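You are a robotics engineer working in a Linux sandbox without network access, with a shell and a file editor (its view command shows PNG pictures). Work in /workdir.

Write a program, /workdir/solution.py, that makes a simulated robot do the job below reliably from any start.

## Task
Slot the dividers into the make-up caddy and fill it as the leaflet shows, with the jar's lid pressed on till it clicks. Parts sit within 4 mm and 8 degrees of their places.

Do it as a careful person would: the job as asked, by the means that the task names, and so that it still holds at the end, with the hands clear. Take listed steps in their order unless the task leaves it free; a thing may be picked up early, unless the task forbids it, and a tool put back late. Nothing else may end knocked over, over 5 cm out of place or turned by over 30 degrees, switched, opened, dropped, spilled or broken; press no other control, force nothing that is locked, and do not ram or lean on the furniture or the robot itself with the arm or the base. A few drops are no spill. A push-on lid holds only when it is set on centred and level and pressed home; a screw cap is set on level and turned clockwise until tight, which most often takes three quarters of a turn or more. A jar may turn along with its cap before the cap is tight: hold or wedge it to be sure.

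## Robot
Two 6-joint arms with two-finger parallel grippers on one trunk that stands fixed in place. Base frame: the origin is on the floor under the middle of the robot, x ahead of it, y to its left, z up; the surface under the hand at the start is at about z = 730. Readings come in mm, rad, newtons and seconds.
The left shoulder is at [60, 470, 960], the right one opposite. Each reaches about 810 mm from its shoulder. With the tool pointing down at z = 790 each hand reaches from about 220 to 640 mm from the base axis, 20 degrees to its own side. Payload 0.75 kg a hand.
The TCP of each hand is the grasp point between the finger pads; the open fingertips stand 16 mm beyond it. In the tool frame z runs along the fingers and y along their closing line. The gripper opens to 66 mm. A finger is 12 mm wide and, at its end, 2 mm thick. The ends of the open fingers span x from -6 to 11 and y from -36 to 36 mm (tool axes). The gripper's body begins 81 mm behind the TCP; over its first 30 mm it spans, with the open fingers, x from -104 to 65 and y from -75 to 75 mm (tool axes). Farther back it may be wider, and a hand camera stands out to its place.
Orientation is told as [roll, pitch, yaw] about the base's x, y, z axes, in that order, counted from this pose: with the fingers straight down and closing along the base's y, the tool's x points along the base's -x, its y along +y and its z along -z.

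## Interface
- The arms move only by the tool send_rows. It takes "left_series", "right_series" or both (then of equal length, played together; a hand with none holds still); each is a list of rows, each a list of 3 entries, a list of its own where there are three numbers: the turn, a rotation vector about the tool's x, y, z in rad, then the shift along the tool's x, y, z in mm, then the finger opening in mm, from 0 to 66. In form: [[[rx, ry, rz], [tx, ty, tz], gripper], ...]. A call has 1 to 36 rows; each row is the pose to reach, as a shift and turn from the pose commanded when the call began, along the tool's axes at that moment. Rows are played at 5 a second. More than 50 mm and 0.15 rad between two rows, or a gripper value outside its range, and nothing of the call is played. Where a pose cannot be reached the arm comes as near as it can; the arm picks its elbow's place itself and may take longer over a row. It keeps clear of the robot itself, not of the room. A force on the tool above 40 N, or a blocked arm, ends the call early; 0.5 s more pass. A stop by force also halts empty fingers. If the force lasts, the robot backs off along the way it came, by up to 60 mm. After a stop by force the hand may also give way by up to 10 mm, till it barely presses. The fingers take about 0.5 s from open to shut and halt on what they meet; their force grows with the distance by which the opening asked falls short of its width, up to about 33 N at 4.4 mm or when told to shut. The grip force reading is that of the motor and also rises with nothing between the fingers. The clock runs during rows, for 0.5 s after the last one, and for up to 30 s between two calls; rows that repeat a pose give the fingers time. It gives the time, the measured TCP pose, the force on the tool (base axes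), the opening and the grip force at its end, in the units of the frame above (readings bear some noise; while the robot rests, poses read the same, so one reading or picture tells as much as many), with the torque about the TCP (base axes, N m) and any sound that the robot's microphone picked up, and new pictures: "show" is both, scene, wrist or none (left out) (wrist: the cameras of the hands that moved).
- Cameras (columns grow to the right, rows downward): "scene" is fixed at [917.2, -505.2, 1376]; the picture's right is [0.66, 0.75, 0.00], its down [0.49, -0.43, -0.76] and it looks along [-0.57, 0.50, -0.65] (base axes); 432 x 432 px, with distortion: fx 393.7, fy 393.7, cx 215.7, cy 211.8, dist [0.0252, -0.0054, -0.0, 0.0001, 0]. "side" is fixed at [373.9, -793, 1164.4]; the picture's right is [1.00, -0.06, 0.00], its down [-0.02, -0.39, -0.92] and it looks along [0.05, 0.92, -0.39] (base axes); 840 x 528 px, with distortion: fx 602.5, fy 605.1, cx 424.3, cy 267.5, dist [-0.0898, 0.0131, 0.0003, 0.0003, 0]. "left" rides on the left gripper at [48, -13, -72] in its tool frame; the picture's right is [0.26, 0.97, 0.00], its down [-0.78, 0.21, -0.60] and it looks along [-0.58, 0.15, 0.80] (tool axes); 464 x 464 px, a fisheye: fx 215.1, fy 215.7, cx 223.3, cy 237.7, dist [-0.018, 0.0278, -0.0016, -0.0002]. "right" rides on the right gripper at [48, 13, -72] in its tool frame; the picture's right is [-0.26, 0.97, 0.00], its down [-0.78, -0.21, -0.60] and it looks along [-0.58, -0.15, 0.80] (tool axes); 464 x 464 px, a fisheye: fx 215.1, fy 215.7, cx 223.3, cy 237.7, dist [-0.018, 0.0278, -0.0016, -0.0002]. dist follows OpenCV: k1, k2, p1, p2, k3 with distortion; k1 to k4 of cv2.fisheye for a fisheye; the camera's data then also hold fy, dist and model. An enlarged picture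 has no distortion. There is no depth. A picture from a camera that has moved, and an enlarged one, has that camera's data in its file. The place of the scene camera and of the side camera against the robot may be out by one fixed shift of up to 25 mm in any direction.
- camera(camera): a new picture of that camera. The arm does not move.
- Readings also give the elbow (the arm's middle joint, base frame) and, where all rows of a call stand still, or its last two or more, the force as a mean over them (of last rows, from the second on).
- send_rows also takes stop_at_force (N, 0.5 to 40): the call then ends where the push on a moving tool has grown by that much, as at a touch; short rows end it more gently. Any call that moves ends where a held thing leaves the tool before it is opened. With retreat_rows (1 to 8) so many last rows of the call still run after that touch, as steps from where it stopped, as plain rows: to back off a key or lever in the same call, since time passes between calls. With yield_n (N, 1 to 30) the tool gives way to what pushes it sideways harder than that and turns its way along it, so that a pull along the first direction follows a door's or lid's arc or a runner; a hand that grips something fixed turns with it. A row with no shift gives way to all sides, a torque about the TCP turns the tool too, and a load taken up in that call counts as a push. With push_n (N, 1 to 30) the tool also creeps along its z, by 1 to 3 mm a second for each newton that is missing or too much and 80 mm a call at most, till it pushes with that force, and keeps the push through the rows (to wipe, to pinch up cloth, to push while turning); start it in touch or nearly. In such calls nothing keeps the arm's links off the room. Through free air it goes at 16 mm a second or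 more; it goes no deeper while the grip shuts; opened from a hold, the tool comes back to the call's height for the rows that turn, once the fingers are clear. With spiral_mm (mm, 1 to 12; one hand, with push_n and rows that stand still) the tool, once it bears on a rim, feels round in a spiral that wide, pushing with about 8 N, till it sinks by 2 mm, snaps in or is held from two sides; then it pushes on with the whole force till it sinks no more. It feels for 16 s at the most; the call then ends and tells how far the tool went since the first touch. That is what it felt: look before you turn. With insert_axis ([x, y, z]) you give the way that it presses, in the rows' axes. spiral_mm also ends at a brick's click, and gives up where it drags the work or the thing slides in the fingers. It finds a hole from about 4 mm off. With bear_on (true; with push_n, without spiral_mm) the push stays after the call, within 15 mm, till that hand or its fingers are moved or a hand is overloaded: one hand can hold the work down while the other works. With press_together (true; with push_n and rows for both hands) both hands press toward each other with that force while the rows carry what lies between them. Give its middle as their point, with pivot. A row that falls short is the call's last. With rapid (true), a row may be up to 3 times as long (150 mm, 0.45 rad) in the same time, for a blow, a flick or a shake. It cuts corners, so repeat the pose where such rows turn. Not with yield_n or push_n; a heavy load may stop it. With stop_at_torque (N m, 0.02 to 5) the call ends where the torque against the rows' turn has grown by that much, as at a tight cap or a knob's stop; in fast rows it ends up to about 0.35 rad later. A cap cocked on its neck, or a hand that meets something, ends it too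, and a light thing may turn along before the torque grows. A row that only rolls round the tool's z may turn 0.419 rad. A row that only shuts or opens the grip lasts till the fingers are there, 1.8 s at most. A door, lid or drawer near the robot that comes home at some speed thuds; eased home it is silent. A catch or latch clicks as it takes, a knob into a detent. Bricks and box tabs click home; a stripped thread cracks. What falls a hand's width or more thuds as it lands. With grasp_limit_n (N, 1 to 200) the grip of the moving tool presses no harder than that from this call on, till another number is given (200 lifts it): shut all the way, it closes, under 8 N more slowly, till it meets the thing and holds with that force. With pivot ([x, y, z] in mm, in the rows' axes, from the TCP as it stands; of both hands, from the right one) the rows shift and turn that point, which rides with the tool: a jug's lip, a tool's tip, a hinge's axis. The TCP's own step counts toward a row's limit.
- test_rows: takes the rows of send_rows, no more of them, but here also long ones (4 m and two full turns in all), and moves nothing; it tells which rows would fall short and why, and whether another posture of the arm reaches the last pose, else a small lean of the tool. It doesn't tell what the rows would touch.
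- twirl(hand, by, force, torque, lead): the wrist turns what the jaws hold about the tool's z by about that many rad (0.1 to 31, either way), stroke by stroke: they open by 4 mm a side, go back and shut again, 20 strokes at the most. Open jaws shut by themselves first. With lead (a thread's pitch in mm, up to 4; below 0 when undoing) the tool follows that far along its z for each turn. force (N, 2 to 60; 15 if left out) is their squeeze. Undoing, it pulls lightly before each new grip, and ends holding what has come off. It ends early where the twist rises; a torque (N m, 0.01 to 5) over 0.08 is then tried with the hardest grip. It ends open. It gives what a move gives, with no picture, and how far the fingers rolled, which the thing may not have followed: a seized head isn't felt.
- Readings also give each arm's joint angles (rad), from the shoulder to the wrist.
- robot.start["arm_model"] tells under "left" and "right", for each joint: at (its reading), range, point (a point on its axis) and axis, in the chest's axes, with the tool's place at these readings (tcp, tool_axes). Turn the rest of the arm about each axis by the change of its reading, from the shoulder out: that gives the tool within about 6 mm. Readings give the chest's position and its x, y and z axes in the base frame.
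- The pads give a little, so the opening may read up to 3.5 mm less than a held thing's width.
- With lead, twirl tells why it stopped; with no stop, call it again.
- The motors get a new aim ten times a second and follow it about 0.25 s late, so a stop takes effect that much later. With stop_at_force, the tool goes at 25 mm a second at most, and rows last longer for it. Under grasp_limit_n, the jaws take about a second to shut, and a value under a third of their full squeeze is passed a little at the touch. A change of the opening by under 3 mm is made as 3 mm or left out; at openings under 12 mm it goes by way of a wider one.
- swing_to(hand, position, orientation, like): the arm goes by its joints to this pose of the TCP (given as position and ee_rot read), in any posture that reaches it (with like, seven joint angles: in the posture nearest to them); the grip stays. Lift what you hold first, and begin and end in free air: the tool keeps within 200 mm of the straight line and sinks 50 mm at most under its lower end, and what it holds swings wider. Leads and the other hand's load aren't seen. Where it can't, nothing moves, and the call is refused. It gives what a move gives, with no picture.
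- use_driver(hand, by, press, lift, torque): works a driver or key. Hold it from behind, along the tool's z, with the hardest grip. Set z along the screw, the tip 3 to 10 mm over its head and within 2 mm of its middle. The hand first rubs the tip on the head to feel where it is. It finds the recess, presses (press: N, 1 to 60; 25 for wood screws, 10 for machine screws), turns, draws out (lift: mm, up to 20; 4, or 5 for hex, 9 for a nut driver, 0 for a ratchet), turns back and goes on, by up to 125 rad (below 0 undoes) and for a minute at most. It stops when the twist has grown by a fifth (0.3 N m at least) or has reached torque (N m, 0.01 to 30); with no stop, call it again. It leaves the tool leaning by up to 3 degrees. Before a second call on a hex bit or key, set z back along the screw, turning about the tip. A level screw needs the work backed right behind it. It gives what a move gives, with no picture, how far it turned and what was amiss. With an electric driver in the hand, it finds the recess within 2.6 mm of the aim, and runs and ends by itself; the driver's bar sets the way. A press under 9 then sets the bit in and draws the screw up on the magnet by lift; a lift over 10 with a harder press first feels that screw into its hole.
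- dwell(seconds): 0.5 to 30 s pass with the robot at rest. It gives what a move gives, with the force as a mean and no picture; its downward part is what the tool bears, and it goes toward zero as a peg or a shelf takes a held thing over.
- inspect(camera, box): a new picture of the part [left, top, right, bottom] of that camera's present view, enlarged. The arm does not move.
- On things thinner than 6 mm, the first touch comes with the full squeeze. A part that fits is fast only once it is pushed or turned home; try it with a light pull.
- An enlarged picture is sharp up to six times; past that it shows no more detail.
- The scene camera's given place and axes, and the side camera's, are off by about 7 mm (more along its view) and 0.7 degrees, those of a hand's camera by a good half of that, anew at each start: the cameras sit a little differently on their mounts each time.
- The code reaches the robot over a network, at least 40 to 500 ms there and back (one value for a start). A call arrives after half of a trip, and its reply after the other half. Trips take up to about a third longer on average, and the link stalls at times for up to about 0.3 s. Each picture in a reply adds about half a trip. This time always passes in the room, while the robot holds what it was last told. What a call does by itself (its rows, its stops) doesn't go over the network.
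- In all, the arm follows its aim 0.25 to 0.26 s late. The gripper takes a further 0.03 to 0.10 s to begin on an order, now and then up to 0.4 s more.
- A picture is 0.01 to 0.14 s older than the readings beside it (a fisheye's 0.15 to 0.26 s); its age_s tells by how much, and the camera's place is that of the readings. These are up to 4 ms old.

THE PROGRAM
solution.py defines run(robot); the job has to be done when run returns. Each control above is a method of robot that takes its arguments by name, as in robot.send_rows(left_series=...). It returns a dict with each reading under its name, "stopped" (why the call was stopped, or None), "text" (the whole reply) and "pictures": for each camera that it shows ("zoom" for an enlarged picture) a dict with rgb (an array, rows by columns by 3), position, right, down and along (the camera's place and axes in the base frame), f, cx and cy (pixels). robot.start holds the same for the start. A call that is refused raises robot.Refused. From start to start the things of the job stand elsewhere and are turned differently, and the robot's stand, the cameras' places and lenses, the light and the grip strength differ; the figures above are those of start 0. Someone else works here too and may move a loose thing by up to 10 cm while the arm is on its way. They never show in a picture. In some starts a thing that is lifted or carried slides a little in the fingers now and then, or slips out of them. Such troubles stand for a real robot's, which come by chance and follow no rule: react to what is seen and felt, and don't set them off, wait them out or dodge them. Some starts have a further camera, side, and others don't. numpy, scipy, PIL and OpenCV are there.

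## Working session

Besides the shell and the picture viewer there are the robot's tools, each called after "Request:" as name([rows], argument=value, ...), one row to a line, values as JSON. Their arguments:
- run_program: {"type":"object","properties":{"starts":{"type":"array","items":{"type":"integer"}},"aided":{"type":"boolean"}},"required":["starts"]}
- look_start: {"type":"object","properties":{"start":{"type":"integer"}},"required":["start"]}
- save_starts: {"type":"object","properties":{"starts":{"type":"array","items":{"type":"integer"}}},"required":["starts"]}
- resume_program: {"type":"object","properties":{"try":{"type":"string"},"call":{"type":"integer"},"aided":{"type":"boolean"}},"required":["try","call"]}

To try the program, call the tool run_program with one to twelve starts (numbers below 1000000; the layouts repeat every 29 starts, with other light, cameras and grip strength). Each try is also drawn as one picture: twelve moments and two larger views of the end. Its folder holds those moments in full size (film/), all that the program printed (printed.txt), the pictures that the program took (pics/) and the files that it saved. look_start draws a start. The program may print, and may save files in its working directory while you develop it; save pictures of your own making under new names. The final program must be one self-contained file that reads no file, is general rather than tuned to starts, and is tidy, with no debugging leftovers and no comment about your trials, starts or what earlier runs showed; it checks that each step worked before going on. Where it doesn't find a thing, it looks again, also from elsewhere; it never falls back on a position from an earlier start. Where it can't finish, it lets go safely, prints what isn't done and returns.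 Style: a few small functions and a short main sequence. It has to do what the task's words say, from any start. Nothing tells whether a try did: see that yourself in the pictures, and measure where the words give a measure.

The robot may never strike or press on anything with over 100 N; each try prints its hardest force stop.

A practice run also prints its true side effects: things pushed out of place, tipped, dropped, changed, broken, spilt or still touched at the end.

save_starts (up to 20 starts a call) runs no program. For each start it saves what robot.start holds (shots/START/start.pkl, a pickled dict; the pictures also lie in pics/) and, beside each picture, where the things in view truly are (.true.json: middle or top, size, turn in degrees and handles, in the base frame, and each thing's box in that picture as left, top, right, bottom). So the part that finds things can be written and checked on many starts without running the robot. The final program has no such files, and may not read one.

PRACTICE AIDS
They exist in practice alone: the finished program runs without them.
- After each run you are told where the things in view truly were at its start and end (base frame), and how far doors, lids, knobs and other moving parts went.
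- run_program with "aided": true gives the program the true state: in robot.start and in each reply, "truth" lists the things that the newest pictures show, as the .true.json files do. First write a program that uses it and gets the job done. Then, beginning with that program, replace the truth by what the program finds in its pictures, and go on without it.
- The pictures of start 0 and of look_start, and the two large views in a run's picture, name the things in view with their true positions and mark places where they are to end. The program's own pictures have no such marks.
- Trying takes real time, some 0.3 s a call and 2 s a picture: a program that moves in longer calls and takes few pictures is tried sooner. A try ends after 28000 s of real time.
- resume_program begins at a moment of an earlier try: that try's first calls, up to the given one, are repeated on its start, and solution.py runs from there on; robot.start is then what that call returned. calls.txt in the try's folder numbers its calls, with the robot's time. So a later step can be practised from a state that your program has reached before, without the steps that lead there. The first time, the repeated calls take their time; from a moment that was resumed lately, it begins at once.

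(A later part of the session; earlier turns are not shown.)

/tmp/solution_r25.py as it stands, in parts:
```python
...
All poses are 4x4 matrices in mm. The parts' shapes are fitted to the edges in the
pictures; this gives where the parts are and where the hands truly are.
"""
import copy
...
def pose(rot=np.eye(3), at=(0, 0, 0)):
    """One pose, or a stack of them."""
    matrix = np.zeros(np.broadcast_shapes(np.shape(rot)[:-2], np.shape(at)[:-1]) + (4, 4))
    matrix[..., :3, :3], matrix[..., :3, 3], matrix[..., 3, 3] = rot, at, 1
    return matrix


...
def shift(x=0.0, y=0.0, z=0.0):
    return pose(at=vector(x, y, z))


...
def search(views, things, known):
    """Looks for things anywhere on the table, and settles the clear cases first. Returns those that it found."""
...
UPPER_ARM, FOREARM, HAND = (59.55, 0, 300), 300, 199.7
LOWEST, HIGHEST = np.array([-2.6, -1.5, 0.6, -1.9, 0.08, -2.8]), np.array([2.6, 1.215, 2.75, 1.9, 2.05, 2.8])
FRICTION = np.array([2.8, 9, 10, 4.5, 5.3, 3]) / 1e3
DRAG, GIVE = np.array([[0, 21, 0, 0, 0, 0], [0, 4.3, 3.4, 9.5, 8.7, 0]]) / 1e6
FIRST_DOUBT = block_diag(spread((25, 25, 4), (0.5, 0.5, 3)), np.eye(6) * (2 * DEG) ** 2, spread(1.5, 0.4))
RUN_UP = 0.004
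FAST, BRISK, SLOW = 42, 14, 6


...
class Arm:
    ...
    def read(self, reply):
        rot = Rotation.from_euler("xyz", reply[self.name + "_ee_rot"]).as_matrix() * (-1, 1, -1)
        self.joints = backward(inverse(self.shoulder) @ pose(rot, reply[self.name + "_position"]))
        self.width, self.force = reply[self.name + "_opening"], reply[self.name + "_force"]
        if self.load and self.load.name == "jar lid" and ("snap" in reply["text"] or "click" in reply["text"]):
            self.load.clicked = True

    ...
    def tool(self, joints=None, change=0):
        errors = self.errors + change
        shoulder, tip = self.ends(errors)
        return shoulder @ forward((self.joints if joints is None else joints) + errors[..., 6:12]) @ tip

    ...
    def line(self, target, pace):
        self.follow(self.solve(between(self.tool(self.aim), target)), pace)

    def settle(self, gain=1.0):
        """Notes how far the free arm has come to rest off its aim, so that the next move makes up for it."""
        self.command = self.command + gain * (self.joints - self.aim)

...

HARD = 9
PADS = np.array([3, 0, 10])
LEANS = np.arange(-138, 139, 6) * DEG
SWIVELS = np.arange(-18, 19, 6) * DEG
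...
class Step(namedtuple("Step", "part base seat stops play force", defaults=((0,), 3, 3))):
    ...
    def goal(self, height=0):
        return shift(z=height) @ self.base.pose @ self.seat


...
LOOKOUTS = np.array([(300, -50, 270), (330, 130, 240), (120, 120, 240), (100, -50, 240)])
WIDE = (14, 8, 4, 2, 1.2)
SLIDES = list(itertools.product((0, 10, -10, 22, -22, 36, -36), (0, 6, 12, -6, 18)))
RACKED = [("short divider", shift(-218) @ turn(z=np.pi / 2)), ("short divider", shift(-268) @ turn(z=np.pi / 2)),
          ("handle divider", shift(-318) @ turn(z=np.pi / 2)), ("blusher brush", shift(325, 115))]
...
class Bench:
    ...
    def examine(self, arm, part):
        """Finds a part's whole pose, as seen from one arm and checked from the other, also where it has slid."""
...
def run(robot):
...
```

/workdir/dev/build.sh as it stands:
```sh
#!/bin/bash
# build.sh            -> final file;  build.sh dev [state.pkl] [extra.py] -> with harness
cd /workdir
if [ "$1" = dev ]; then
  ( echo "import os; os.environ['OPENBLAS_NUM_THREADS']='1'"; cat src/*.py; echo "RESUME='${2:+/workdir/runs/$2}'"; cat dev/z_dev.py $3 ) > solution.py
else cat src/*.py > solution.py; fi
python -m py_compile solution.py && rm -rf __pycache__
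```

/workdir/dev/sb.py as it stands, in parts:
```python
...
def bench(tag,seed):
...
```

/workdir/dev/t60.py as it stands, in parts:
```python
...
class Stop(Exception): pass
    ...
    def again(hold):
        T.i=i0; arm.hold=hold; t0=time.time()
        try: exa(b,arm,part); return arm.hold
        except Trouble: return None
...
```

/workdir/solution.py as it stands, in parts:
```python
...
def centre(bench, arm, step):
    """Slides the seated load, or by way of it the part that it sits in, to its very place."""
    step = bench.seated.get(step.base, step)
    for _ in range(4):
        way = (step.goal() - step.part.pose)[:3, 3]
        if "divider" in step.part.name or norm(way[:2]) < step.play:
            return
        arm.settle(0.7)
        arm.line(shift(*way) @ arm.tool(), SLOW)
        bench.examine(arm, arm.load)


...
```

Request:
run_program(starts=[407,409,410,413,416,419,422,424,425,427,430,434], aided=true)

```text
start 407: the program ran to its end; ended at 1051 s after 588 calls; force stops 0; side effects: none; picture: runs/026_start407/film.png
truly, at the start (base frame, mm): short divider middle [446.0, 310.0, 758.0], turned -11.0 degrees; short divider middle [436.0, 261.0, 758.0], turned -11.0 degrees; handle divider middle [456.0, 359.0, 788.0], turned -11.0 degrees; lipstick holder middle [296.0, 264.0, 766.0], turned 126.0 degrees; gold lipstick middle [443.0, 211.0, 775.0], turned -74.0 degrees; gold lipstick middle [359.0, 165.0, 775.0], turned -178.0 degrees; gold lipstick middle [254.0, 23.0, 775.0], turned 48.0 degrees; gold lipstick middle [302.0, -64.0, 775.0], turned -19.0 degrees; brush stand middle [554.0, 212.0, 768.0], turned -15.0 degrees; blusher brush middle [442.0, -294.0, 807.0], turned -101.0 degrees; cotton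 pad jar middle [253.0, -149.0, 769.0], turned -8.0 degrees; toner bottle middle [364.0, -120.0, 799.0], turned 134.0 degrees; cologne bottle middle [430.0, -355.0, 772.0], turned -5.0 degrees; cold cream jar middle [235.0, -67.0, 769.0], turned -31.0 degrees; jar lid middle [349.0, -224.0, 753.0], turned -101.0 degrees; caddy tray middle [437.0, 38.0, 756.0], turned -101.0 degrees
truly, at the end (base frame, mm): short divider middle [447.0, 72.0, 764.0], turned -11.0 degrees; short divider middle [433.0, -3.0, 764.0], turned -11.0 degrees; handle divider middle [440.0, 34.0, 794.0], turned -101.0 degrees; lipstick holder middle [420.0, 114.0, 772.0], turned 171.0 degrees; gold lipstick middle [409.0, 131.0, 807.0], turned -35.0 degrees; gold lipstick middle [437.0, 126.0, 807.0], turned 102.0 degrees; gold lipstick middle [404.0, 102.0, 807.0], turned 122.0 degrees; gold lipstick middle [433.0, 98.0, 807.0], turned 25.0 degrees; brush stand middle [492.0, 102.0, 774.0], turned -70.0 degrees; blusher brush middle [492.0, 102.0, 827.0], turned -146.0 degrees; cotton pad jar middle [461.0, -46.0, 775.0], turned -28.0 degrees; toner bottle middle [475.0, 27.0, 805.0], turned -180.0 degrees; cologne bottle middle [406.0, 42.0, 788.0], turned -67.0 degrees; cold cream jar middle [391.0, -33.0, 775.0], turned -153.0 degrees; jar lid middle [461.0, -46.0, 812.0], turned -169.0 degrees
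The caddy is complete.
calls 588 t 1051 cpu 197

start 409: the program ran to its end; ended at 1314 s after 602 calls; force stops 0; side effects: none; picture: runs/026_start409/film.png
truly, at the start (base frame, mm): short divider middle [338.0, 310.0, 758.0], turned 6.0 degrees; short divider middle [343.0, 261.0, 758.0], turned 6.0 degrees; handle divider middle [333.0, 360.0, 788.0], turned 6.0 degrees; lipstick holder middle [264.0, 192.0, 766.0], turned -165.0 degrees; gold lipstick middle [207.0, 286.0, 775.0], turned -129.0 degrees; gold lipstick middle [367.0, 198.0, 775.0], turned 100.0 degrees; gold lipstick middle [236.0, -126.0, 775.0], turned -87.0 degrees; gold lipstick middle [231.0, -185.0, 775.0], turned 68.0 degrees; brush stand middle [535.0, 86.0, 765.0], turned -3.0 degrees; blusher brush middle [513.0, -268.0, 807.0], turned -84.0 degrees; cotton pad jar middle [374.0, -137.0, 769.0], turned -1.0 degrees; toner bottle middle [639.0, -94.0, 756.0], turned -85.0 degrees; cologne bottle middle [395.0, -345.0, 776.0], turned 66.0 degrees; cold cream jar middle [253.0, 9.0, 769.0], turned -95.0 degrees; jar lid middle [403.0, -229.0, 753.0], turned -84.0 degrees; caddy tray middle [410.0, 48.0, 756.0], turned -84.0 degrees
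truly, at the end (base frame, mm): short divider middle [408.0, 84.0, 764.0], turned 6.0 degrees; short divider middle [416.0, 8.0, 764.0], turned 6.0 degrees; handle divider middle [411.0, 46.0, 794.0], turned -84.0 degrees; lipstick holder middle [369.0, 118.0, 772.0], turned -86.0 degrees; gold lipstick middle [385.0, 104.0, 807.0], turned 19.0 degrees; gold lipstick middle [383.0, 134.0, 807.0], turned 84.0 degrees; gold lipstick middle [355.0, 103.0, 807.0], turned 14.0 degrees; gold lipstick middle [354.0, 131.0, 807.0], turned 120.0 degrees; brush stand middle [441.0, 126.0, 774.0], turned -91.0 degrees; blusher brush middle [441.0, 125.0, 827.0], turned -20.0 degrees; cotton pad jar middle [457.0, -26.0, 775.0], turned 88.0 degrees; toner bottle middle [448.0, 51.0, 805.0], turned -109.0 degrees; cologne bottle middle [377.0, 43.0, 788.0], turned 173.0 degrees; cold cream jar middle [384.0, -34.0, 775.0], turned -134.0 degrees; jar lid middle [457.0, -26.0, 812.0], turned 6.0 degrees
The caddy is complete.
calls 602 t 1314 cpu 190

start 410: the program ran to its end; ended at 1411 s after 596 calls; force stops 0; side effects: none; picture: runs/026_start410/film.png
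truly, at the start (base frame, mm): short divider middle [427.0, 435.0, 758.0], turned 3.0 degrees; short divider middle [430.0, 385.0, 758.0], turned 3.0 degrees; handle divider middle [424.0, 485.0, 788.0], turned 3.0 degrees; lipstick holder middle [597.0, 432.0, 764.0], turned 145.0 degrees; gold lipstick middle [282.0, 349.0, 775.0], turned 39.0 degrees; gold lipstick middle [277.0, 392.0, 775.0], turned -119.0 degrees; gold lipstick middle [396.0, 40.0, 775.0], turned 4.0 degrees; gold lipstick middle [312.0, 103.0, 775.0], turned -151.0 degrees; brush stand middle [538.0, 338.0, 768.0], turned -87.0 degrees; blusher brush middle [578.0, -150.0, 807.0], turned -87.0 degrees; cotton pad jar middle [492.0, -27.0, 769.0], turned 105.0 degrees; toner bottle middle [563.0, 4.0, 799.0], turned -87.0 degrees; cologne bottle middle [574.0, -246.0, 772.0], turned 178.0 degrees; cold cream jar middle [337.0, -60.0, 769.0], turned 128.0 degrees; jar lid middle [470.0, -107.0, 753.0], turned -87.0 degrees; purple work board middle [443.0, 167.0, 752.0], turned -87.0 degrees
truly, at the end (base frame, mm): short divider middle [481.0, 208.0, 764.0], turned 4.0 degrees; short divider middle [486.0, 132.0, 764.0], turned 4.0 degrees; handle divider middle [484.0, 171.0, 794.0], turned -86.0 degrees; lipstick holder middle [445.0, 243.0, 772.0], turned -176.0 degrees; gold lipstick middle [461.0, 230.0, 807.0], turned 111.0 degrees; gold lipstick middle [458.0, 258.0, 807.0], turned -49.0 degrees; gold lipstick middle [430.0, 256.0, 807.0], turned -17.0 degrees; gold lipstick middle [431.0, 228.0, 807.0], turned -85.0 degrees; brush stand middle [515.0, 248.0, 774.0], turned -155.0 degrees; blusher brush middle [516.0, 248.0, 827.0], turned 18.0 degrees; cotton pad jar middle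 [524.0, 97.0, 775.0], turned 90.0 degrees; toner bottle middle [519.0, 172.0, 805.0], turned -30.0 degrees; cologne bottle middle [448.0, 168.0, 788.0], turned 153.0 degrees; cold cream jar middle [454.0, 92.0, 775.0], turned -138.0 degrees; jar lid middle [524.0, 97.0, 812.0], turned -119.0 degrees; purple work board middle [443.0, 167.0, 752.0], turned -87.0 degrees
The caddy is complete.
calls 596 t 1410 cpu 227

start 413: the program ran to its end; ended at 1312 s after 688 calls; force stops 0; side effects: none; picture: runs/026_start413/film.png
truly, at the start (base frame, mm): short divider middle [537.0, 226.0, 758.0], turned -9.0 degrees; short divider middle [529.0, 177.0, 758.0], turned -9.0 degrees; handle divider middle [545.0, 275.0, 788.0], turned -9.0 degrees; lipstick holder middle [402.0, 192.0, 766.0], turned -35.0 degrees; gold lipstick middle [568.0, 359.0, 740.0], turned 167.0 degrees; gold lipstick middle [488.0, 123.0, 775.0], turned -170.0 degrees; gold lipstick middle [330.0, -131.0, 775.0], turned -173.0 degrees; gold lipstick middle [629.0, -141.0, 775.0], turned -7.0 degrees; brush stand middle [681.0, 131.0, 768.0], turned 12.0 degrees; blusher brush middle [557.0, -378.0, 807.0], turned -99.0 degrees; cotton pad jar middle [509.0, -221.0, 769.0], turned 171.0 degrees; toner bottle middle [687.0, -249.0, 756.0], turned 77.0 degrees; cologne bottle middle [563.0, -308.0, 782.0], turned -99.0 degrees; cold cream jar middle [328.0, -239.0, 769.0], turned -31.0 degrees; jar lid middle [461.0, -312.0, 753.0], turned -99.0 degrees; purple work board middle [495.0, -39.0, 752.0], turned -99.0 degrees
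truly, at the end (base frame, mm): short divider middle [549.0, -8.0, 764.0], turned -10.0 degrees; short divider middle [536.0, -83.0, 764.0], turned 170.0 degrees; handle divider middle [543.0, -46.0, 794.0], turned -100.0 degrees; lipstick holder middle [520.0, 35.0, 772.0], turned 82.0 degrees; gold lipstick middle [504.0, 22.0, 807.0], turned 160.0 degrees; gold lipstick middle [532.0, 19.0, 807.0], turned -138.0 degrees; gold lipstick middle [508.0, 51.0, 807.0], turned -163.0 degrees; gold lipstick middle [536.0, 47.0, 807.0], turned 1.0 degrees; brush stand middle [589.0, 24.0, 774.0], turned -40.0 degrees; blusher brush middle [590.0, 24.0, 827.0], turned -151.0 degrees; cotton pad jar middle [565.0, -127.0, 775.0], turned -120.0 degrees; toner bottle middle [579.0, -53.0, 805.0], turned 14.0 degrees; cologne bottle middle [508.0, -38.0, 788.0], turned -55.0 degrees; cold cream jar middle [495.0, -115.0, 775.0], turned 36.0 degrees; jar lid middle [565.0, -127.0, 812.0], turned -16.0 degrees
The caddy is complete.
calls 688 t 1312 cpu 211

start 416: the program ran to its end; ended at 1213 s after 616 calls; force stops 0; side effects: none; picture: runs/026_start416/film.png
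truly, at the start (base frame, mm): short divider middle [425.0, 300.0, 758.0], turned -2.0 degrees; short divider middle [424.0, 250.0, 758.0], turned -2.0 degrees; handle divider middle [427.0, 350.0, 788.0], turned -2.0 degrees; lipstick holder middle [369.0, 203.0, 766.0], turned -79.0 degrees; gold lipstick middle [528.0, 179.0, 775.0], turned -76.0 degrees; gold lipstick middle [612.0, 12.0, 740.0], turned 84.0 degrees; gold lipstick middle [267.0, -102.0, 775.0], turned -69.0 degrees; gold lipstick middle [368.0, -120.0, 775.0], turned 88.0 degrees; brush stand middle [461.0, 198.0, 768.0], turned 92.0 degrees; blusher brush middle [522.0, -296.0, 807.0], turned -92.0 degrees; cotton pad jar middle [421.0, -148.0, 769.0], turned -92.0 degrees; toner bottle middle [522.0, -141.0, 799.0], turned -92.0 degrees; cologne bottle middle [523.0, -362.0, 772.0], turned 0.0 degrees; cold cream jar middle [292.0, -188.0, 769.0], turned 35.0 degrees; jar lid middle [418.0, -243.0, 753.0], turned -92.0 degrees; purple work board middle [417.0, 32.0, 752.0], turned -92.0 degrees
truly, at the end (base frame, mm): short divider middle [464.0, 66.0, 764.0], turned -2.0 degrees; short divider middle [462.0, -9.0, 764.0], turned -2.0 degrees; handle divider middle [462.0, 29.0, 794.0], turned -92.0 degrees; lipstick holder middle [430.0, 104.0, 772.0], turned -2.0 degrees; gold lipstick middle [444.0, 88.0, 807.0], turned -50.0 degrees; gold lipstick middle [415.0, 120.0, 807.0], turned 51.0 degrees; gold lipstick middle [415.0, 90.0, 807.0], turned 8.0 degrees; gold lipstick middle [445.0, 117.0, 807.0], turned 68.0 degrees; brush stand middle [501.0, 104.0, 774.0], turned 49.0 degrees; blusher brush middle [501.0, 103.0, 827.0], turned -16.0 degrees; cotton pad jar middle [496.0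, -47.0, 775.0], turned -142.0 degrees; toner bottle middle [500.0, 28.0, 805.0], turned -54.0 degrees; cologne bottle middle [427.0, 29.0, 788.0], turned 82.0 degrees; cold cream jar middle [424.0, -46.0, 775.0], turned -34.0 degrees; jar lid middle [496.0, -47.0, 812.0], turned -10.0 degrees
Setback: the cologne bottle is not where it was
The caddy is complete.
calls 616 t 1213 cpu 233

start 419: the program ran to its end; ended at 1449 s after 733 calls; force stops 0; side effects: none; picture: runs/026_start419/film.png
truly, at the start (base frame, mm): short divider middle [462.0, 197.0, 758.0], turned -3.0 degrees; short divider middle [459.0, 147.0, 758.0], turned -3.0 degrees; handle divider middle [464.0, 247.0, 788.0], turned -3.0 degrees; lipstick holder middle [346.0, 205.0, 766.0], turned 93.0 degrees; gold lipstick middle [278.0, -51.0, 765.0], turned -173.0 degrees; gold lipstick middle [597.0, -30.0, 775.0], turned 104.0 degrees; gold lipstick middle [436.0, -227.0, 775.0], turned -53.0 degrees; gold lipstick middle [649.0, -134.0, 740.0], turned 87.0 degrees; brush stand middle [594.0, 137.0, 768.0], turned -145.0 degrees; blusher brush middle [547.0, -401.0, 807.0], turned -93.0 degrees; cotton pad jar middle [334.0, -187.0, 769.0], turned -25.0 degrees; toner bottle middle [550.0, -246.0, 799.0], turned -93.0 degrees; cologne bottle middle [445.0, -462.0, 772.0], turned 27.0 degrees; cold cream jar middle [354.0, -284.0, 769.0], turned 110.0 degrees; jar lid middle [445.0, -346.0, 753.0], turned -93.0 degrees; purple work board middle [448.0, -71.0, 752.0], turned -93.0 degrees
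truly, at the end (base frame, mm): short divider middle [499.0, -36.0, 764.0], turned -3.0 degrees; short divider middle [495.0, -112.0, 764.0], turned 177.0 degrees; handle divider middle [497.0, -73.0, 794.0], turned -93.0 degrees; lipstick holder middle [466.0, 3.0, 772.0], turned -1.0 degrees; gold lipstick middle [452.0, -10.0, 807.0], turned 97.0 degrees; gold lipstick middle [453.0, 17.0, 807.0], turned -172.0 degrees; gold lipstick middle [481.0, 17.0, 807.0], turned -72.0 degrees; gold lipstick middle [480.0, -12.0, 807.0], turned 22.0 degrees; brush stand middle [537.0, 0.0, 774.0], turned -152.0 degrees; blusher brush middle [537.0, 0.0, 827.0], turned -153.0 degrees; cotton pad jar middle [528.0, -151.0, 775.0], turned 58.0 degrees; toner bottle middle [534.0, -74.0, 805.0], turned -125.0 degrees; cologne bottle middle [462.0, -71.0, 788.0], turned -23.0 degrees; cold cream jar middle [459.0, -147.0, 775.0], turned 54.0 degrees; jar lid middle [528.0, -151.0, 812.0], turned -140.0 degrees
The caddy is complete.
calls 733 t 1449 cpu 241

start 422: the program ran to its end; ended at 1489 s after 641 calls; force stops 0; side effects: none; picture: runs/026_start422/film.png
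truly, at the start (base frame, mm): short divider middle [551.0, 154.0, 758.0], turned -15.0 degrees; short divider middle [539.0, 106.0, 758.0], turned -15.0 degrees; handle divider middle [564.0, 203.0, 788.0], turned -15.0 degrees; lipstick holder middle [441.0, 69.0, 766.0], turned -67.0 degrees; gold lipstick middle [556.0, 47.0, 775.0], turned -1.0 degrees; gold lipstick middle [336.0, -54.0, 775.0], turned 99.0 degrees; gold lipstick middle [333.0, -107.0, 775.0], turned 66.0 degrees; gold lipstick middle [612.0, -202.0, 775.0], turned 124.0 degrees; brush stand middle [512.0, 274.0, 764.0], turned 161.0 degrees; blusher brush middle [512.0, -448.0, 807.0], turned -105.0 degrees; cotton pad jar middle [447.0, -281.0, 769.0], turned -105.0 degrees; toner bottle middle [546.0, -297.0, 799.0], turned -105.0 degrees; cologne bottle middle [456.0, -500.0, 772.0], turned 156.0 degrees; cold cream jar middle [356.0, -227.0, 769.0], turned 168.0 degrees; jar lid middle [423.0, -373.0, 753.0], turned -105.0 degrees; purple work board middle [483.0, -105.0, 752.0], turned -105.0 degrees
truly, at the end (base frame, mm): short divider middle [540.0, -77.0, 764.0], turned 165.0 degrees; short divider middle [520.0, -151.0, 764.0], turned 165.0 degrees; handle divider middle [529.0, -114.0, 794.0], turned -105.0 degrees; lipstick holder middle [517.0, -31.0, 772.0], turned -106.0 degrees; gold lipstick middle [527.0, -50.0, 807.0], turned 15.0 degrees; gold lipstick middle [507.0, -14.0, 807.0], turned 70.0 degrees; gold lipstick middle [499.0, -41.0, 807.0], turned -23.0 degrees; gold lipstick middle [534.0, -22.0, 807.0], turned 164.0 degrees; brush stand middle [584.0, -50.0, 774.0], turned 44.0 degrees; blusher brush middle [583.0, -50.0, 827.0], turned -23.0 degrees;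 cotton pad jar middle [544.0, -196.0, 775.0], turned -73.0 degrees; toner bottle middle [565.0, -123.0, 805.0], turned -58.0 degrees; cologne bottle middle [496.0, -103.0, 788.0], turned -127.0 degrees; cold cream jar middle [476.0, -178.0, 775.0], turned -155.0 degrees; jar lid middle [544.0, -196.0, 812.0], turned -11.0 degrees
The caddy is complete.
calls 641 t 1489 cpu 217

start 424: the program ran to its end; ended at 1226 s after 594 calls; force stops 0; side effects: none; picture: runs/026_start424/film.png
truly, at the start (base frame, mm): short divider middle [338.0, 292.0, 758.0], turned 10.0 degrees; short divider middle [346.0, 243.0, 758.0], turned 10.0 degrees; handle divider middle [330.0, 342.0, 788.0], turned 10.0 degrees; lipstick holder middle [357.0, 404.0, 763.0], turned -85.0 degrees; gold lipstick middle [558.0, 211.0, 740.0], turned 99.0 degrees; gold lipstick middle [456.0, 323.0, 775.0], turned 67.0 degrees; gold lipstick middle [520.0, -179.0, 775.0], turned -77.0 degrees; gold lipstick middle [331.0, -188.0, 775.0], turned 133.0 degrees; brush stand middle [254.0, 76.0, 768.0], turned 88.0 degrees; blusher brush middle [550.0, -273.0, 807.0], turned -80.0 degrees; cotton pad jar middle [416.0, -166.0, 769.0], turned 44.0 degrees; toner bottle middle [632.0, -123.0, 756.0], turned 92.0 degrees; cologne bottle middle [312.0, -279.0, 782.0], turned -130.0 degrees; cold cream jar middle [284.0, -128.0, 769.0], turned -5.0 degrees; jar lid middle [438.0, -241.0, 753.0], turned -80.0 degrees; caddy tray middle [427.0, 36.0, 756.0], turned -80.0 degrees
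truly, at the end (base frame, mm): short divider middle [421.0, 70.0, 764.0], turned 10.0 degrees; short divider middle [434.0, -5.0, 764.0], turned 10.0 degrees; handle divider middle [427.0, 33.0, 794.0], turned -80.0 degrees; lipstick holder middle [379.0, 101.0, 772.0], turned -167.0 degrees; gold lipstick middle [397.0, 91.0, 807.0], turned 82.0 degrees; gold lipstick middle [361.0, 113.0, 807.0], turned -16.0 degrees; gold lipstick middle [389.0, 119.0, 807.0], turned -64.0 degrees; gold lipstick middle [368.0, 83.0, 807.0], turned 48.0 degrees; brush stand middle [450.0, 114.0, 774.0], turned -2.0 degrees; blusher brush middle [449.0, 113.0, 827.0], turned -13.0 degrees; cotton pad jar middle [476.0, -36.0, 775.0], turned 9.0 degrees; toner bottle middle [462.0, 39.0, 805.0], turned 147.0 degrees; cologne bottle middle [392.0, 27.0, 788.0], turned 152.0 degrees; cold cream jar middle [406.0, -48.0, 775.0], turned -70.0 degrees; jar lid middle [476.0, -36.0, 812.0], turned -4.0 degrees
The caddy is complete.
calls 594 t 1226 cpu 237

start 425: the program ran to its end; ended at 1474 s after 758 calls; force stops 0; side effects: none; picture: runs/026_start425/film.png
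truly, at the start (base frame, mm): short divider middle [580.0, 211.0, 758.0], turned -33.0 degrees; short divider middle [553.0, 169.0, 758.0], turned -33.0 degrees; handle divider middle [607.0, 254.0, 788.0], turned -33.0 degrees; lipstick holder middle [469.0, 264.0, 766.0], turned -130.0 degrees; gold lipstick middle [692.0, 135.0, 775.0], turned 35.0 degrees; gold lipstick middle [558.0, 108.0, 775.0], turned 107.0 degrees; gold lipstick middle [542.0, -136.0, 775.0], turned -63.0 degrees; gold lipstick middle [275.0, -157.0, 775.0], turned -62.0 degrees; brush stand middle [686.0, 52.0, 764.0], turned 61.0 degrees; blusher brush middle [358.0, -350.0, 807.0], turned -123.0 degrees; cotton pad jar middle [402.0, -186.0, 769.0], turned 51.0 degrees; toner bottle middle [539.0, -317.0, 756.0], turned -119.0 degrees; cologne bottle middle [236.0, -342.0, 777.0], turned 88.0 degrees; cold cream jar middle [225.0, -99.0, 769.0], turned -97.0 degrees; jar lid middle [296.0, -252.0, 753.0], turned -123.0 degrees; caddy tray middle [474.0, -39.0, 756.0], turned -123.0 degrees
truly, at the end (base frame, mm): short divider middle [497.0, -12.0, 764.0], turned -32.0 degrees; short divider middle [457.0, -77.0, 764.0], turned -32.0 degrees; handle divider middle [477.0, -45.0, 794.0], turned -122.0 degrees; lipstick holder middle [488.0, 39.0, 772.0], turned -121.0 degrees; gold lipstick middle [507.0, 44.0, 807.0], turned -38.0 degrees; gold lipstick middle [492.0, 20.0, 807.0], turned 76.0 degrees; gold lipstick middle [482.0, 59.0, 807.0], turned -55.0 degrees; gold lipstick middle [468.0, 35.0, 807.0], turned 0.0 degrees; brush stand middle [549.0, 1.0, 774.0], turned -104.0 degrees; blusher brush middle [549.0, 2.0, 827.0], turned 177.0 degrees; cotton pad jar middle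 [467.0, -127.0, 775.0], turned 81.0 degrees; toner bottle middle [508.0, -62.0, 805.0], turned -33.0 degrees; cologne bottle middle [447.0, -26.0, 788.0], turned -116.0 degrees; cold cream jar middle [407.0, -89.0, 775.0], turned 113.0 degrees; jar lid middle [467.0, -127.0, 812.0], turned -47.0 degrees
The caddy is complete.
calls 758 t 1474 cpu 242

start 427: the program ran to its end; ended at 1606 s after 755 calls; force stops 0; side effects: none; picture: runs/026_start427/film.png
truly, at the start (base frame, mm): short divider middle [521.0, 156.0, 758.0], turned -8.0 degrees; short divider middle [514.0, 107.0, 758.0], turned -8.0 degrees; handle divider middle [529.0, 206.0, 788.0], turned -8.0 degrees; lipstick holder middle [364.0, 77.0, 766.0], turned 94.0 degrees; gold lipstick middle [661.0, -101.0, 765.0], turned 57.0 degrees; gold lipstick middle [512.0, 59.0, 775.0], turned -4.0 degrees; gold lipstick middle [320.0, -166.0, 775.0], turned -158.0 degrees; gold lipstick middle [339.0, -132.0, 775.0], turned 168.0 degrees; brush stand middle [660.0, 101.0, 768.0], turned -104.0 degrees; blusher brush middle [548.0, -447.0, 807.0], turned -98.0 degrees; cotton pad jar middle [441.0, -298.0, 769.0], turned 131.0 degrees; toner bottle middle [690.0, -302.0, 777.0], turned 90.0 degrees; cologne bottle middle [421.0, -457.0, 782.0], turned 98.0 degrees; cold cream jar middle [335.0, -282.0, 769.0], turned 133.0 degrees; jar lid middle [451.0, -382.0, 753.0], turned -98.0 degrees; purple work board middle [482.0, -109.0, 752.0], turned -98.0 degrees
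truly, at the end (base frame, mm): short divider middle [535.0, -72.0, 764.0], turned 171.0 degrees; short divider middle [524.0, -147.0, 764.0], turned 171.0 degrees; handle divider middle [530.0, -110.0, 794.0], turned -99.0 degrees; lipstick holder middle [507.0, -30.0, 772.0], turned 81.0 degrees; gold lipstick middle [490.0, -42.0, 807.0], turned 33.0 degrees; gold lipstick middle [495.0, -13.0, 807.0], turned -43.0 degrees; gold lipstick middle [523.0, -18.0, 807.0], turned -150.0 degrees; gold lipstick middle [519.0, -45.0, 807.0], turned -154.0 degrees; brush stand middle [576.0, -40.0, 774.0], turned -122.0 degrees; blusher brush middle [575.0, -40.0, 827.0], turned -24.0 degrees; cotton pad jar middle [552.0, -191.0, 775.0], turned -78.0 degrees; toner bottle middle [565.0, -115.0, 805.0], turned 50.0 degrees; cologne bottle middle [494.0, -105.0, 788.0], turned 176.0 degrees; cold cream jar middle [483.0, -179.0, 775.0], turned -172.0 degrees; jar lid middle [552.0, -191.0, 812.0], turned -2.0 degrees
The caddy is complete.
calls 755 t 1606 cpu 249

start 430: the program ran to its end; ended at 1396 s after 636 calls; force stops 0; side effects: none; picture: runs/026_start430/film.png
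truly, at the start (base frame, mm): short divider middle [390.0, 232.0, 758.0], turned 2.0 degrees; short divider middle [392.0, 182.0, 758.0], turned 2.0 degrees; handle divider middle [389.0, 282.0, 788.0], turned 2.0 degrees; lipstick holder middle [576.0, 26.0, 762.0], turned 18.0 degrees; gold lipstick middle [246.0, 175.0, 775.0], turned -50.0 degrees; gold lipstick middle [267.0, 37.0, 775.0], turned 161.0 degrees; gold lipstick middle [361.0, -181.0, 775.0], turned -1.0 degrees; gold lipstick middle [274.0, -170.0, 775.0], turned -60.0 degrees; brush stand middle [563.0, 142.0, 765.0], turned 73.0 degrees; blusher brush middle [523.0, -357.0, 807.0], turned -88.0 degrees; cotton pad jar middle [393.0, -237.0, 769.0], turned 77.0 degrees; toner bottle middle [513.0, -203.0, 799.0], turned -88.0 degrees; cologne bottle middle [422.0, -415.0, 777.0], turned 123.0 degrees; cold cream jar middle [309.0, -239.0, 769.0], turned -88.0 degrees; jar lid middle [417.0, -311.0, 753.0], turned -88.0 degrees; caddy tray middle [443.0, -35.0, 756.0], turned -88.0 degrees
truly, at the end (base frame, mm): short divider middle [442.0, 1.0, 764.0], turned 2.0 degrees; short divider middle [444.0, -75.0, 764.0], turned 2.0 degrees; handle divider middle [443.0, -37.0, 794.0], turned -88.0 degrees; lipstick holder middle [406.0, 38.0, 772.0], turned 90.0 degrees; gold lipstick middle [420.0, 52.0, 807.0], turned 7.0 degrees; gold lipstick middle [421.0, 23.0, 807.0], turned -105.0 degrees; gold lipstick middle [392.0, 52.0, 807.0], turned 16.0 degrees; gold lipstick middle [392.0, 24.0, 807.0], turned -146.0 degrees; brush stand middle [477.0, 40.0, 774.0], turned 20.0 degrees; blusher brush middle [477.0, 40.0, 827.0], turned -140.0 degrees; cotton pad jar middle [482.0, -112.0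, 775.0], turned -130.0 degrees; toner bottle middle [480.0, -35.0, 805.0], turned -122.0 degrees; cologne bottle middle [408.0, -38.0, 788.0], turned -152.0 degrees; cold cream jar middle [410.0, -113.0, 775.0], turned -134.0 degrees; jar lid middle [482.0, -112.0, 812.0], turned -1.0 degrees
The caddy is complete.
calls 636 t 1396 cpu 235

start 434: the program ran to its end; ended at 1123 s after 561 calls; force stops 0; side effects: none; picture: runs/026_start434/film.png
truly, at the start (base frame, mm): short divider middle [408.0, 303.0, 758.0], turned -3.0 degrees; short divider middle [405.0, 253.0, 758.0], turned -3.0 degrees; handle divider middle [410.0, 352.0, 788.0], turned -3.0 degrees; lipstick holder middle [261.0, 193.0, 766.0], turned -2.0 degrees; gold lipstick middle [438.0, 208.0, 775.0], turned 168.0 degrees; gold lipstick middle [600.0, 257.0, 742.0], turned -79.0 degrees; gold lipstick middle [246.0, -91.0, 775.0], turned 134.0 degrees; gold lipstick middle [377.0, -115.0, 775.0], turned -133.0 degrees; brush stand middle [534.0, 192.0, 768.0], turned -92.0 degrees; blusher brush middle [492.0, -296.0, 807.0], turned -93.0 degrees; cotton pad jar middle [282.0, 30.0, 769.0], turned 38.0 degrees; toner bottle middle [495.0, -141.0, 799.0], turned -93.0 degrees; cologne bottle middle [270.0, -217.0, 782.0], turned 18.0 degrees; cold cream jar middle [308.0, -135.0, 769.0], turned 86.0 degrees; jar lid middle [389.0, -240.0, 753.0], turned -93.0 degrees; purple work board middle [394.0, 35.0, 752.0], turned -93.0 degrees
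truly, at the end (base frame, mm): short divider middle [443.0, 66.0, 764.0], turned -2.0 degrees; short divider middle [440.0, -9.0, 764.0], turned -2.0 degrees; handle divider middle [441.0, 29.0, 794.0], turned -92.0 degrees; lipstick holder middle [409.0, 105.0, 772.0], turned 88.0 degrees; gold lipstick middle [425.0, 118.0, 807.0], turned 173.0 degrees; gold lipstick middle [396.0, 119.0, 807.0], turned 139.0 degrees; gold lipstick middle [423.0, 90.0, 807.0], turned -162.0 degrees; gold lipstick middle [394.0, 92.0, 807.0], turned -51.0 degrees; brush stand middle [479.0, 105.0, 774.0], turned -124.0 degrees; blusher brush middle [478.0, 104.0, 827.0], turned -160.0 degrees; cotton pad jar middle [474.0, -49.0, 775.0], turned 49.0 degrees; toner bottle middle [478.0, 27.0, 805.0], turned -124.0 degrees; cologne bottle middle [406.0, 31.0, 788.0], turned -83.0 degrees; cold cream jar middle [404.0, -46.0, 775.0], turned 56.0 degrees; jar lid middle [474.0, -49.0, 812.0], turned -10.0 degrees
The caddy is complete.
calls 561 t 1123 cpu 210
```

```bash
cd /workdir; cp -r src /tmp/src_r26; cd dev; for r in $(cd ../runs; ls -d 026*); do python ev.py $r 2>/dev/null | cut -c1-230; done; cd ../runs; grep -h -E "CENTRE|LEFT" 026*/log.txt | sed 's/^\[[^]]*\] //' | python3 -c "
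import sys,re,numpy as np,collections
S=collections.defaultdict(list); last=None
for l in sys.stdin:
    v=[np.array(x.split(),float) for x in re.findall(r'\[([^]]*)\]',l)]
    if l.startswith('CENTRE'):
        last=None if ' board ' in l else [l.split()[1],int(re.search(r' n (\d+)',l)[1]),np.linalg.norm(v[0]),np.linalg.norm(v[1])]
    elif last: S[last[0]].append(last[1:]+[np.linalg.norm(v[0]),float(l.split()[-1])]); last=None
for k,v in S.items(): v=np.array(v); print(k,len(v),'n/from/to/left/misfit mean',v.mean(0).round(1),'max',v.max(0).round(1))
"
```

```text
026_start407 tray moved 5 |  div1.3 div1.0 div1.4 bot1.5 jar0.5 lid0.5 sta1.8 bru1.8 jar0.7 bot0.3 hol2.5 lip2.4 lip2.0 lip2.9 lip1.6
     91:caddy tray 4mm (during short di)
026_start409 tray moved 3 |  div0.2 div0.2 div1.0 bot1.5 jar1.8 lid1.8 sta1.8 bru1.7 jar1.0 bot0.8 hol0.3 lip1.0 lip1.4 lip1.4 lip1.2
    
026_start410 tray moved 4 |  div0.4 div0.7 div1.0 bot0.6 jar0.8 lid0.8 sta0.9 bru1.9 jar0.3 bot0.8 hol1.7 lip2.2 lip1.5 lip2.3 lip1.2
    
026_start413 tray moved 3 |  div0.7 div0.7 div1.0 bot2.2 jar1.2 lid1.2 sta1.8 bru1.3 jar1.2 bot2.1 hol0.2 lip1.4 lip0.8 lip0.9 lip1.1
     65:caddy tray 4mm (during short di) 620:lipstick holder 4mm (during gold lip)
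026_start416 tray moved 2 |  div1.0 div0.3 div1.0 bot1.5 jar1.2 lid1.2 sta0.3 bru0.7 jar0.9 bot1.3 hol2.2 lip3.2 lip1.7 lip2.2 lip3.2
     317:cologne bottle 58mm (during blusher )
026_start419 tray moved 4 |  div0.1 div0.1 div1.0 bot2.4 jar0.9 lid0.9 sta0.6 bru0.6 jar1.8 bot1.2 hol0.9 lip1.7 lip2.3 lip0.5 lip0.9
    
026_start422 tray moved 4 |  div0.3 div0.3 div1.0 bot0.7 jar0.9 lid0.9 sta0.2 bru1.0 jar0.2 bot1.8 hol1.7 lip1.6 lip1.9 lip1.5 lip1.2
    
026_start424 tray moved 3 |  div0.6 div0.8 div1.0 bot1.0 jar0.4 lid0.4 sta0.2 bru1.3 jar0.2 bot1.1 hol1.1 lip1.1 lip2.1 lip2.7 lip1.9
    
026_start425 tray moved 6 |  div0.3 div0.8 div1.0 bot1.2 jar0.3 lid0.3 sta1.7 bru1.7 jar0.7 bot0.8 hol0.9 lip0.2 lip0.7 lip0.6 lip0.9
     372:brush stand 5mm (during blusher ) 395:brush stand 4mm (during blusher ) 551:lipstick holder 5mm (during gold lip) 628:lipstick holder 4mm (during gold lip) 725:lipstick holder 4mm (during gold lip)
026_start427 tray moved 6 |  div0.5 div1.1 div1.0 bot1.1 jar0.4 lid0.4 sta0.5 bru1.1 jar1.1 bot0.6 hol1.3 lip0.9 lip1.2 lip0.9 lip1.5
     428:cotton pad jar 4mm (during jar lid) 431:cotton pad jar 6mm (during jar lid) 434:cotton pad jar 6mm (during jar lid)
026_start430 tray moved 2 |  div0.7 div1.3 div1.0 bot0.9 jar0.3 lid0.3 sta0.3 bru0.3 jar1.7 bot0.6 hol0.3 lip0.7 lip0.7 lip1.2 lip1.3
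    
026_start434 tray moved 5 |  div0.7 div1.0 div1.0 bot1.5 jar0.3 lid0.3 sta2.3 bru1.7 jar1.3 bot1.8 hol0.8 lip2.2 lip2.2 lip0.9 lip1.1
     79:caddy tray 4mm (during short di)
short 24 n/from/to/left/misfit mean [0.  0.7 0.7 0.7 0.8] max [0.  2.  2.  1.1 1.4]
handl 12 n/from/to/left/misfit mean [0.  0.7 0.7 0.4 0.6] max [0.  1.6 1.6 0.8 1.5]
toner 12 n/from/to/left/misfit mean [0.9 1.2 0.8 0.9 0.9] max [3.  1.9 1.1 1.8 1.8]
pad 12 n/from/to/left/misfit mean [0.5 1.3 0.6 0.8 0.8] max [2.  2.9 1.1 1.2 1.3]
stand 12 n/from/to/left/misfit mean [1.1 1.9 0.7 0.8 0.8] max [4.  3.9 1.2 1.6 1.6]
close 13 n/from/to/left/misfit mean [1.  1.2 0.8 1.1 1. ] max [4.  2.5 1.9 2.6 2.5]
blush 14 n/from/to/left/misfit mean [1.1 1.7 1.  1.1 1.6] max [4.  3.4 3.2 3.3 3.6]
holde 12 n/from/to/left/misfit mean [0.9 1.3 0.7 0.7 0.9] max [4.  3.5 1.2 2.  2.3]
cream 12 n/from/to/left/misfit mean [0.5 1.3 0.8 0.8 0.8] max [2.  4.6 1.1 1.6 1.6]
colog 12 n/from/to/left/misfit mean [0.4 1.  0.7 0.7 0.7] max [2.  2.5 1.1 1.3 1.3]
gold 49 n/from/to/left/misfit mean [1.4 1.5 0.8 0.8 1.3] max [4.  4.8 1.8 1.6 3.1]
```

```bash
cd /workdir/runs; grep -E "CENTRE (blush|gold)" 026_start425/log.txt | cut -c1-120; awk -F'[][ ]' '$2>=364 && $2<=382' 026_start425/log.txt | cut -c1-200 | grep -E "exam|CENTRE|LEFT|HOME|r at|stand" | head -22
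```

```text
[376 737s c142] CENTRE blush brush stand n 4 from [-1.8 -1.4] to [-2.   2.5]
[399 779s c148] CENTRE blush brush stand n 2 from [-1.3  2.8] to [ 0.4 -0.8]
[558 1087s c189] CENTRE gold lipstick holder n 4 from [-1.7  0.8] to [ 1.  -1.5]
[586 1135s c198] CENTRE gold lipstick holder n 3 from [ 1.4 -1.7] to [ 0.9 -0.7]
[629 1214s c206] CENTRE gold lipstick holder n 1 from [ 2.5 -4.1] to [0.2 0. ]
[660 1274s c215] CENTRE gold lipstick holder n 0 from [-0.3  0.9] to [-0.3  0.9]
[729 1404s c237] CENTRE gold lipstick holder n 3 from [1.  1.3] to [0.3 0. ]
[364 724s c138]   exam 0.50/69 0.88/72 [-0.3 -0.4 -0.1][-0.3  0.5  0. ] part at [-73.9  86.7  20.1] tilt [0.8 0.4] yaw 0.6
[364 724s c138]  HOME True
[365 727s c138]    r 3r at [-73.6  85.9 101.9] off [-1.4  1.4  4.7][ 0.1  0.1 -0.2] F [-10.9 -10.7   1.4] w 10.5
[366 727s c138]   look r 0.84/562 [ 0.1 -0.1 -0. ][0. 0. 0.] stand 0.84/141[-2.1 -0.3 -0. ]
[367 727s c139]   exam 0.66/73 0.88/79 [-0.2  0.   0.1][-0. -0.  0.] part at [-77.5  86.8  24.9] tilt [0.9 0.3] yaw 0.4
[368 730s c139]    r 5r at [-75.1  84.4 103.6] off [-1.9  0.4  1.7][ 0.2  0.2 -0.1] F [ 3.4  3.  -4.4] w 10.5
[369 730s c139]   look r 0.83/576 [0.1 0.  0.2][-0. -0. -0.] stand 0.72/139[-2.3 -1.  -0. ]
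[370 730s c140]   exam 0.70/75 0.88/81 [ 0.3 -0.1  0.3][-0.1 -0.1 -0. ] part at [-79.   85.5  26.9] tilt [1.  0.2] yaw 0.3
[371 734s c140]    r 4r at [-70.3  81.4  98.1] off [ 2.2 -1.3 -5.7][-0.   0.  -0.1] F [14.3 11.8 -3.5] w 10.5
[372 734s c140]   look r 0.79/558 [-0.2  0.1 -0. ][0. 0. 0.] handl 0.41/80 stand 0.75/56[ 3.  -3.7 -0. ]
[373 734s c141]   exam 0.61/69 0.86/78 [-0.5 -0.  -0. ][-0.1  0.1  0. ] part at [-74.9  82.5  21.2] tilt [1.2 0.3] yaw 0.2
[374 737s c141]    r 5r at [-69.6  81.4  97.3] off [ 1.8 -1.9 -0.9][-0.1 -0.5  0. ] F [-7.1 -6.7  3.6] w 10.5
[375 737s c141]   look r 0.81/561 [-0.2 -0.  -0.1][ 0.  0. -0.] handl 0.42/80 stand 0.82/61[ 1.6 -1.5  0. ]
[376 737s c142]   exam 0.64/68 0.88/72 [-0.1 -0.1 -0. ][-0.   0.1 -0. ] part at [-73.3  82.2  20.2] tilt [0.7 0.4] yaw 0.2
[376 737s c142] CENTRE blush brush stand n 4 from [-1.8 -1.4] to [-2.   2.5]
[377 740s c142]    r 3r at [-70.7  81.1  97.9] off [ 0.9 -2.1 -0.2][-0.1 -0.3  0. ] F [-2.9 -1.9  2.2] w 40.6
[378 744s c142]    r 14r at [-73.1  78.  190.8] off [-2.  -2.1  2.9][-0.5  0.4  0.2] F [ 4.2  4.5 -4.4] w 40.6
[380 744s c143]   exam 0.91/84 0.94/105 [0.7 1.  0.2][ 0.4 -0.6  0.2] part at [-72.7  83.2  20.4] tilt [ 0.2 -0. ] yaw 0.4
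[380 744s c143] LEFT blush [-2.1  2.5] misfit 3.6
[380 744s c143] DONE blusher brush in brush stand [ 0.4 -0.2 -0. ] tray [ 1.4 51. ]
[380 744s c143] MOVE blusher brush to brush stand
[381 751s c144]    r 25r at [437.3 116.3 294.1] off [ 0.4 -1.   4.1][-0.3  0.4 -0. ] F [8.9 1.2 2.1] w 40.6
```

```bash
cd /workdir; python - <<'EOF'
import glob,re
def sub(old,new):
    hits=[p for p in glob.glob('src/*.py') if old in open(p).read()]
    assert len(hits)==1,(old,hits); s=open(hits[0]).read(); assert s.count(old)==1,old
    open(hits[0],'w').write(s.replace(old,new))
sub('''    step = bench.seated.get(step.base, step)
    for _ in range(4):
        way = (step.goal() - step.part.pose)[:3, 3]
        if "divider" in step.part.name or norm(way[:2]) < step.play:
            return
        arm.settle(0.7)
        arm.line(shift(*way) @ arm.tool(), SLOW)
        bench.examine(arm, arm.load)
''','''    slid = bench.seated.get(step.base, step)
    for _ in range(4):
        way = (slid.goal() - slid.part.pose)[:2, 3]
        if "divider" in step.part.name or norm(way) < slid.play:
            return
        arm.settle(0.7)
        arm.line(shift(*way, (step.goal() - step.part.pose)[2, 3]) @ arm.tool(), SLOW)
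        bench.examine(arm, step.part)
''')
sub('''pictures; this gives where the parts are and where the hands truly are.
''','''pictures; this gives where the parts are and where the hands truly are. One hand feeds
a part into its seat while the other watches. After a setback, and at the end, the whole
table is looked over and whatever is not in its place is taken up again. See run().
''')
sub('''HIGHEST = np.array([-2.6, -1.5, 0.6, -1.9, 0.08, -2.8]), np.array([2.6, 1.215, 2.75, 1.9, 2.05, 2.8])
''','''HIGHEST = np.array([-2.6, -1.5, 0.6, -1.9, 0.08, -2.8]), np.array([2.6, 1.215, 2.75, 1.9, 2.05, 2.8])
# How far each joint trails its command: in rad, in rad per mm of lever, and in rad per N mm.
''')
sub('FIRST_DOUBT = block_diag(',"# An arm's errors are those of its shoulder's pose, its six joint readings and its tool's pose.\nFIRST_DOUBT = block_diag(")
sub('RUN_UP = 0.004\n','RUN_UP = 0.004  # rad of travel over which friction builds up\n')
sub('FAST, BRISK, SLOW = 42, 14, 6\n','FAST, BRISK, SLOW = 42, 14, 6  # mm a row\n')
sub('HARD = 9\n','HARD = 9  # the cost of a step from which it pays to clear the way first\n')
sub('PADS = np.array([3, 0, 10])\n','PADS = np.array([3, 0, 10])  # where the fingers pinch, in the tool frame\n')
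sub('WIDE = (14, 8, 4, 2, 1.2)\n','WIDE = (14, 8, 4, 2, 1.2)  # blurs in pixels, for a fit from a rough guess\n')
sub('(0, 6, 12, -6, 18)))\n','(0, 6, 12, -6, 18)))  # in the fingers: degrees, mm\n')
EOF
dev/build.sh; wc -l solution.py; awk '{ if (length($0)>132) print FILENAME": "FNR": "length($0) }' solution.py; grep -n -i -E "open\(|pickle|truth|debug|trial|print\(" solution.py; python - <<'EOF'
import ast,re
s=open('/workdir/solution.py').read(); t=ast.parse(s)
names=set()
for n in ast.walk(t):
    if isinstance(n,(ast.FunctionDef,ast.ClassDef)): names.add(n.name)
for n in t.body:
    if isinstance(n,ast.Assign): names|={x.id for tg in n.targets for x in ast.walk(tg) if isinstance(x,ast.Name)}
    if isinstance(n,(ast.Import,ast.ImportFrom)): names|={a.asname or a.name for a in n.names}
print('unused:',[n for n in names if len(re.findall(r'\b'+n+r'\b',s))<2])
EOF
diff /tmp/solution_r25.py solution.py | grep -c '^[<>]'; rm -rf /tmp/src_r27; cp -r src /tmp/src_r27
```

```text
1701 solution.py
1153:                trial = asides + [Step(part, board, spot)]
1154:                first, then = difficulty(arms, things, trial), difficulty(arms, things, trial + steps[:count])
1156:                    asides, cost = trial, then
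1683:    print("Not done:", ", ".join(step.part.name for step in bench.undone()) or "the last check")
1692:                print("The caddy is complete.")
1699:            print("Setback:", trouble)
unused: []
30
```

```bash
cd /workdir; ls -d runs/02[6-9]* | tail -4; cat src/*.py | cmp - solution.py && echo "solution.py is the clean build"; grep -n -A11 "^def centre" solution.py; pgrep -af solution | head
```

```text
runs/026_start425
runs/026_start427
runs/026_start430
runs/026_start434
solution.py is the clean build
1545:def centre(bench, arm, step):
1546-    """Slides the seated load, or by way of it the part that it sits in, to its very place."""
1547-    slid = bench.seated.get(step.base, step)
1548-    for _ in range(4):
1549-        way = (slid.goal() - slid.part.pose)[:2, 3]
1550-        if "divider" in step.part.name or norm(way) < slid.play:
1551-            return
1552-        arm.settle(0.7)
1553-        arm.line(shift(*way, (step.goal() - step.part.pose)[2, 3]) @ arm.tool(), SLOW)
1554-        bench.examine(arm, step.part)
1555-
1556-
```

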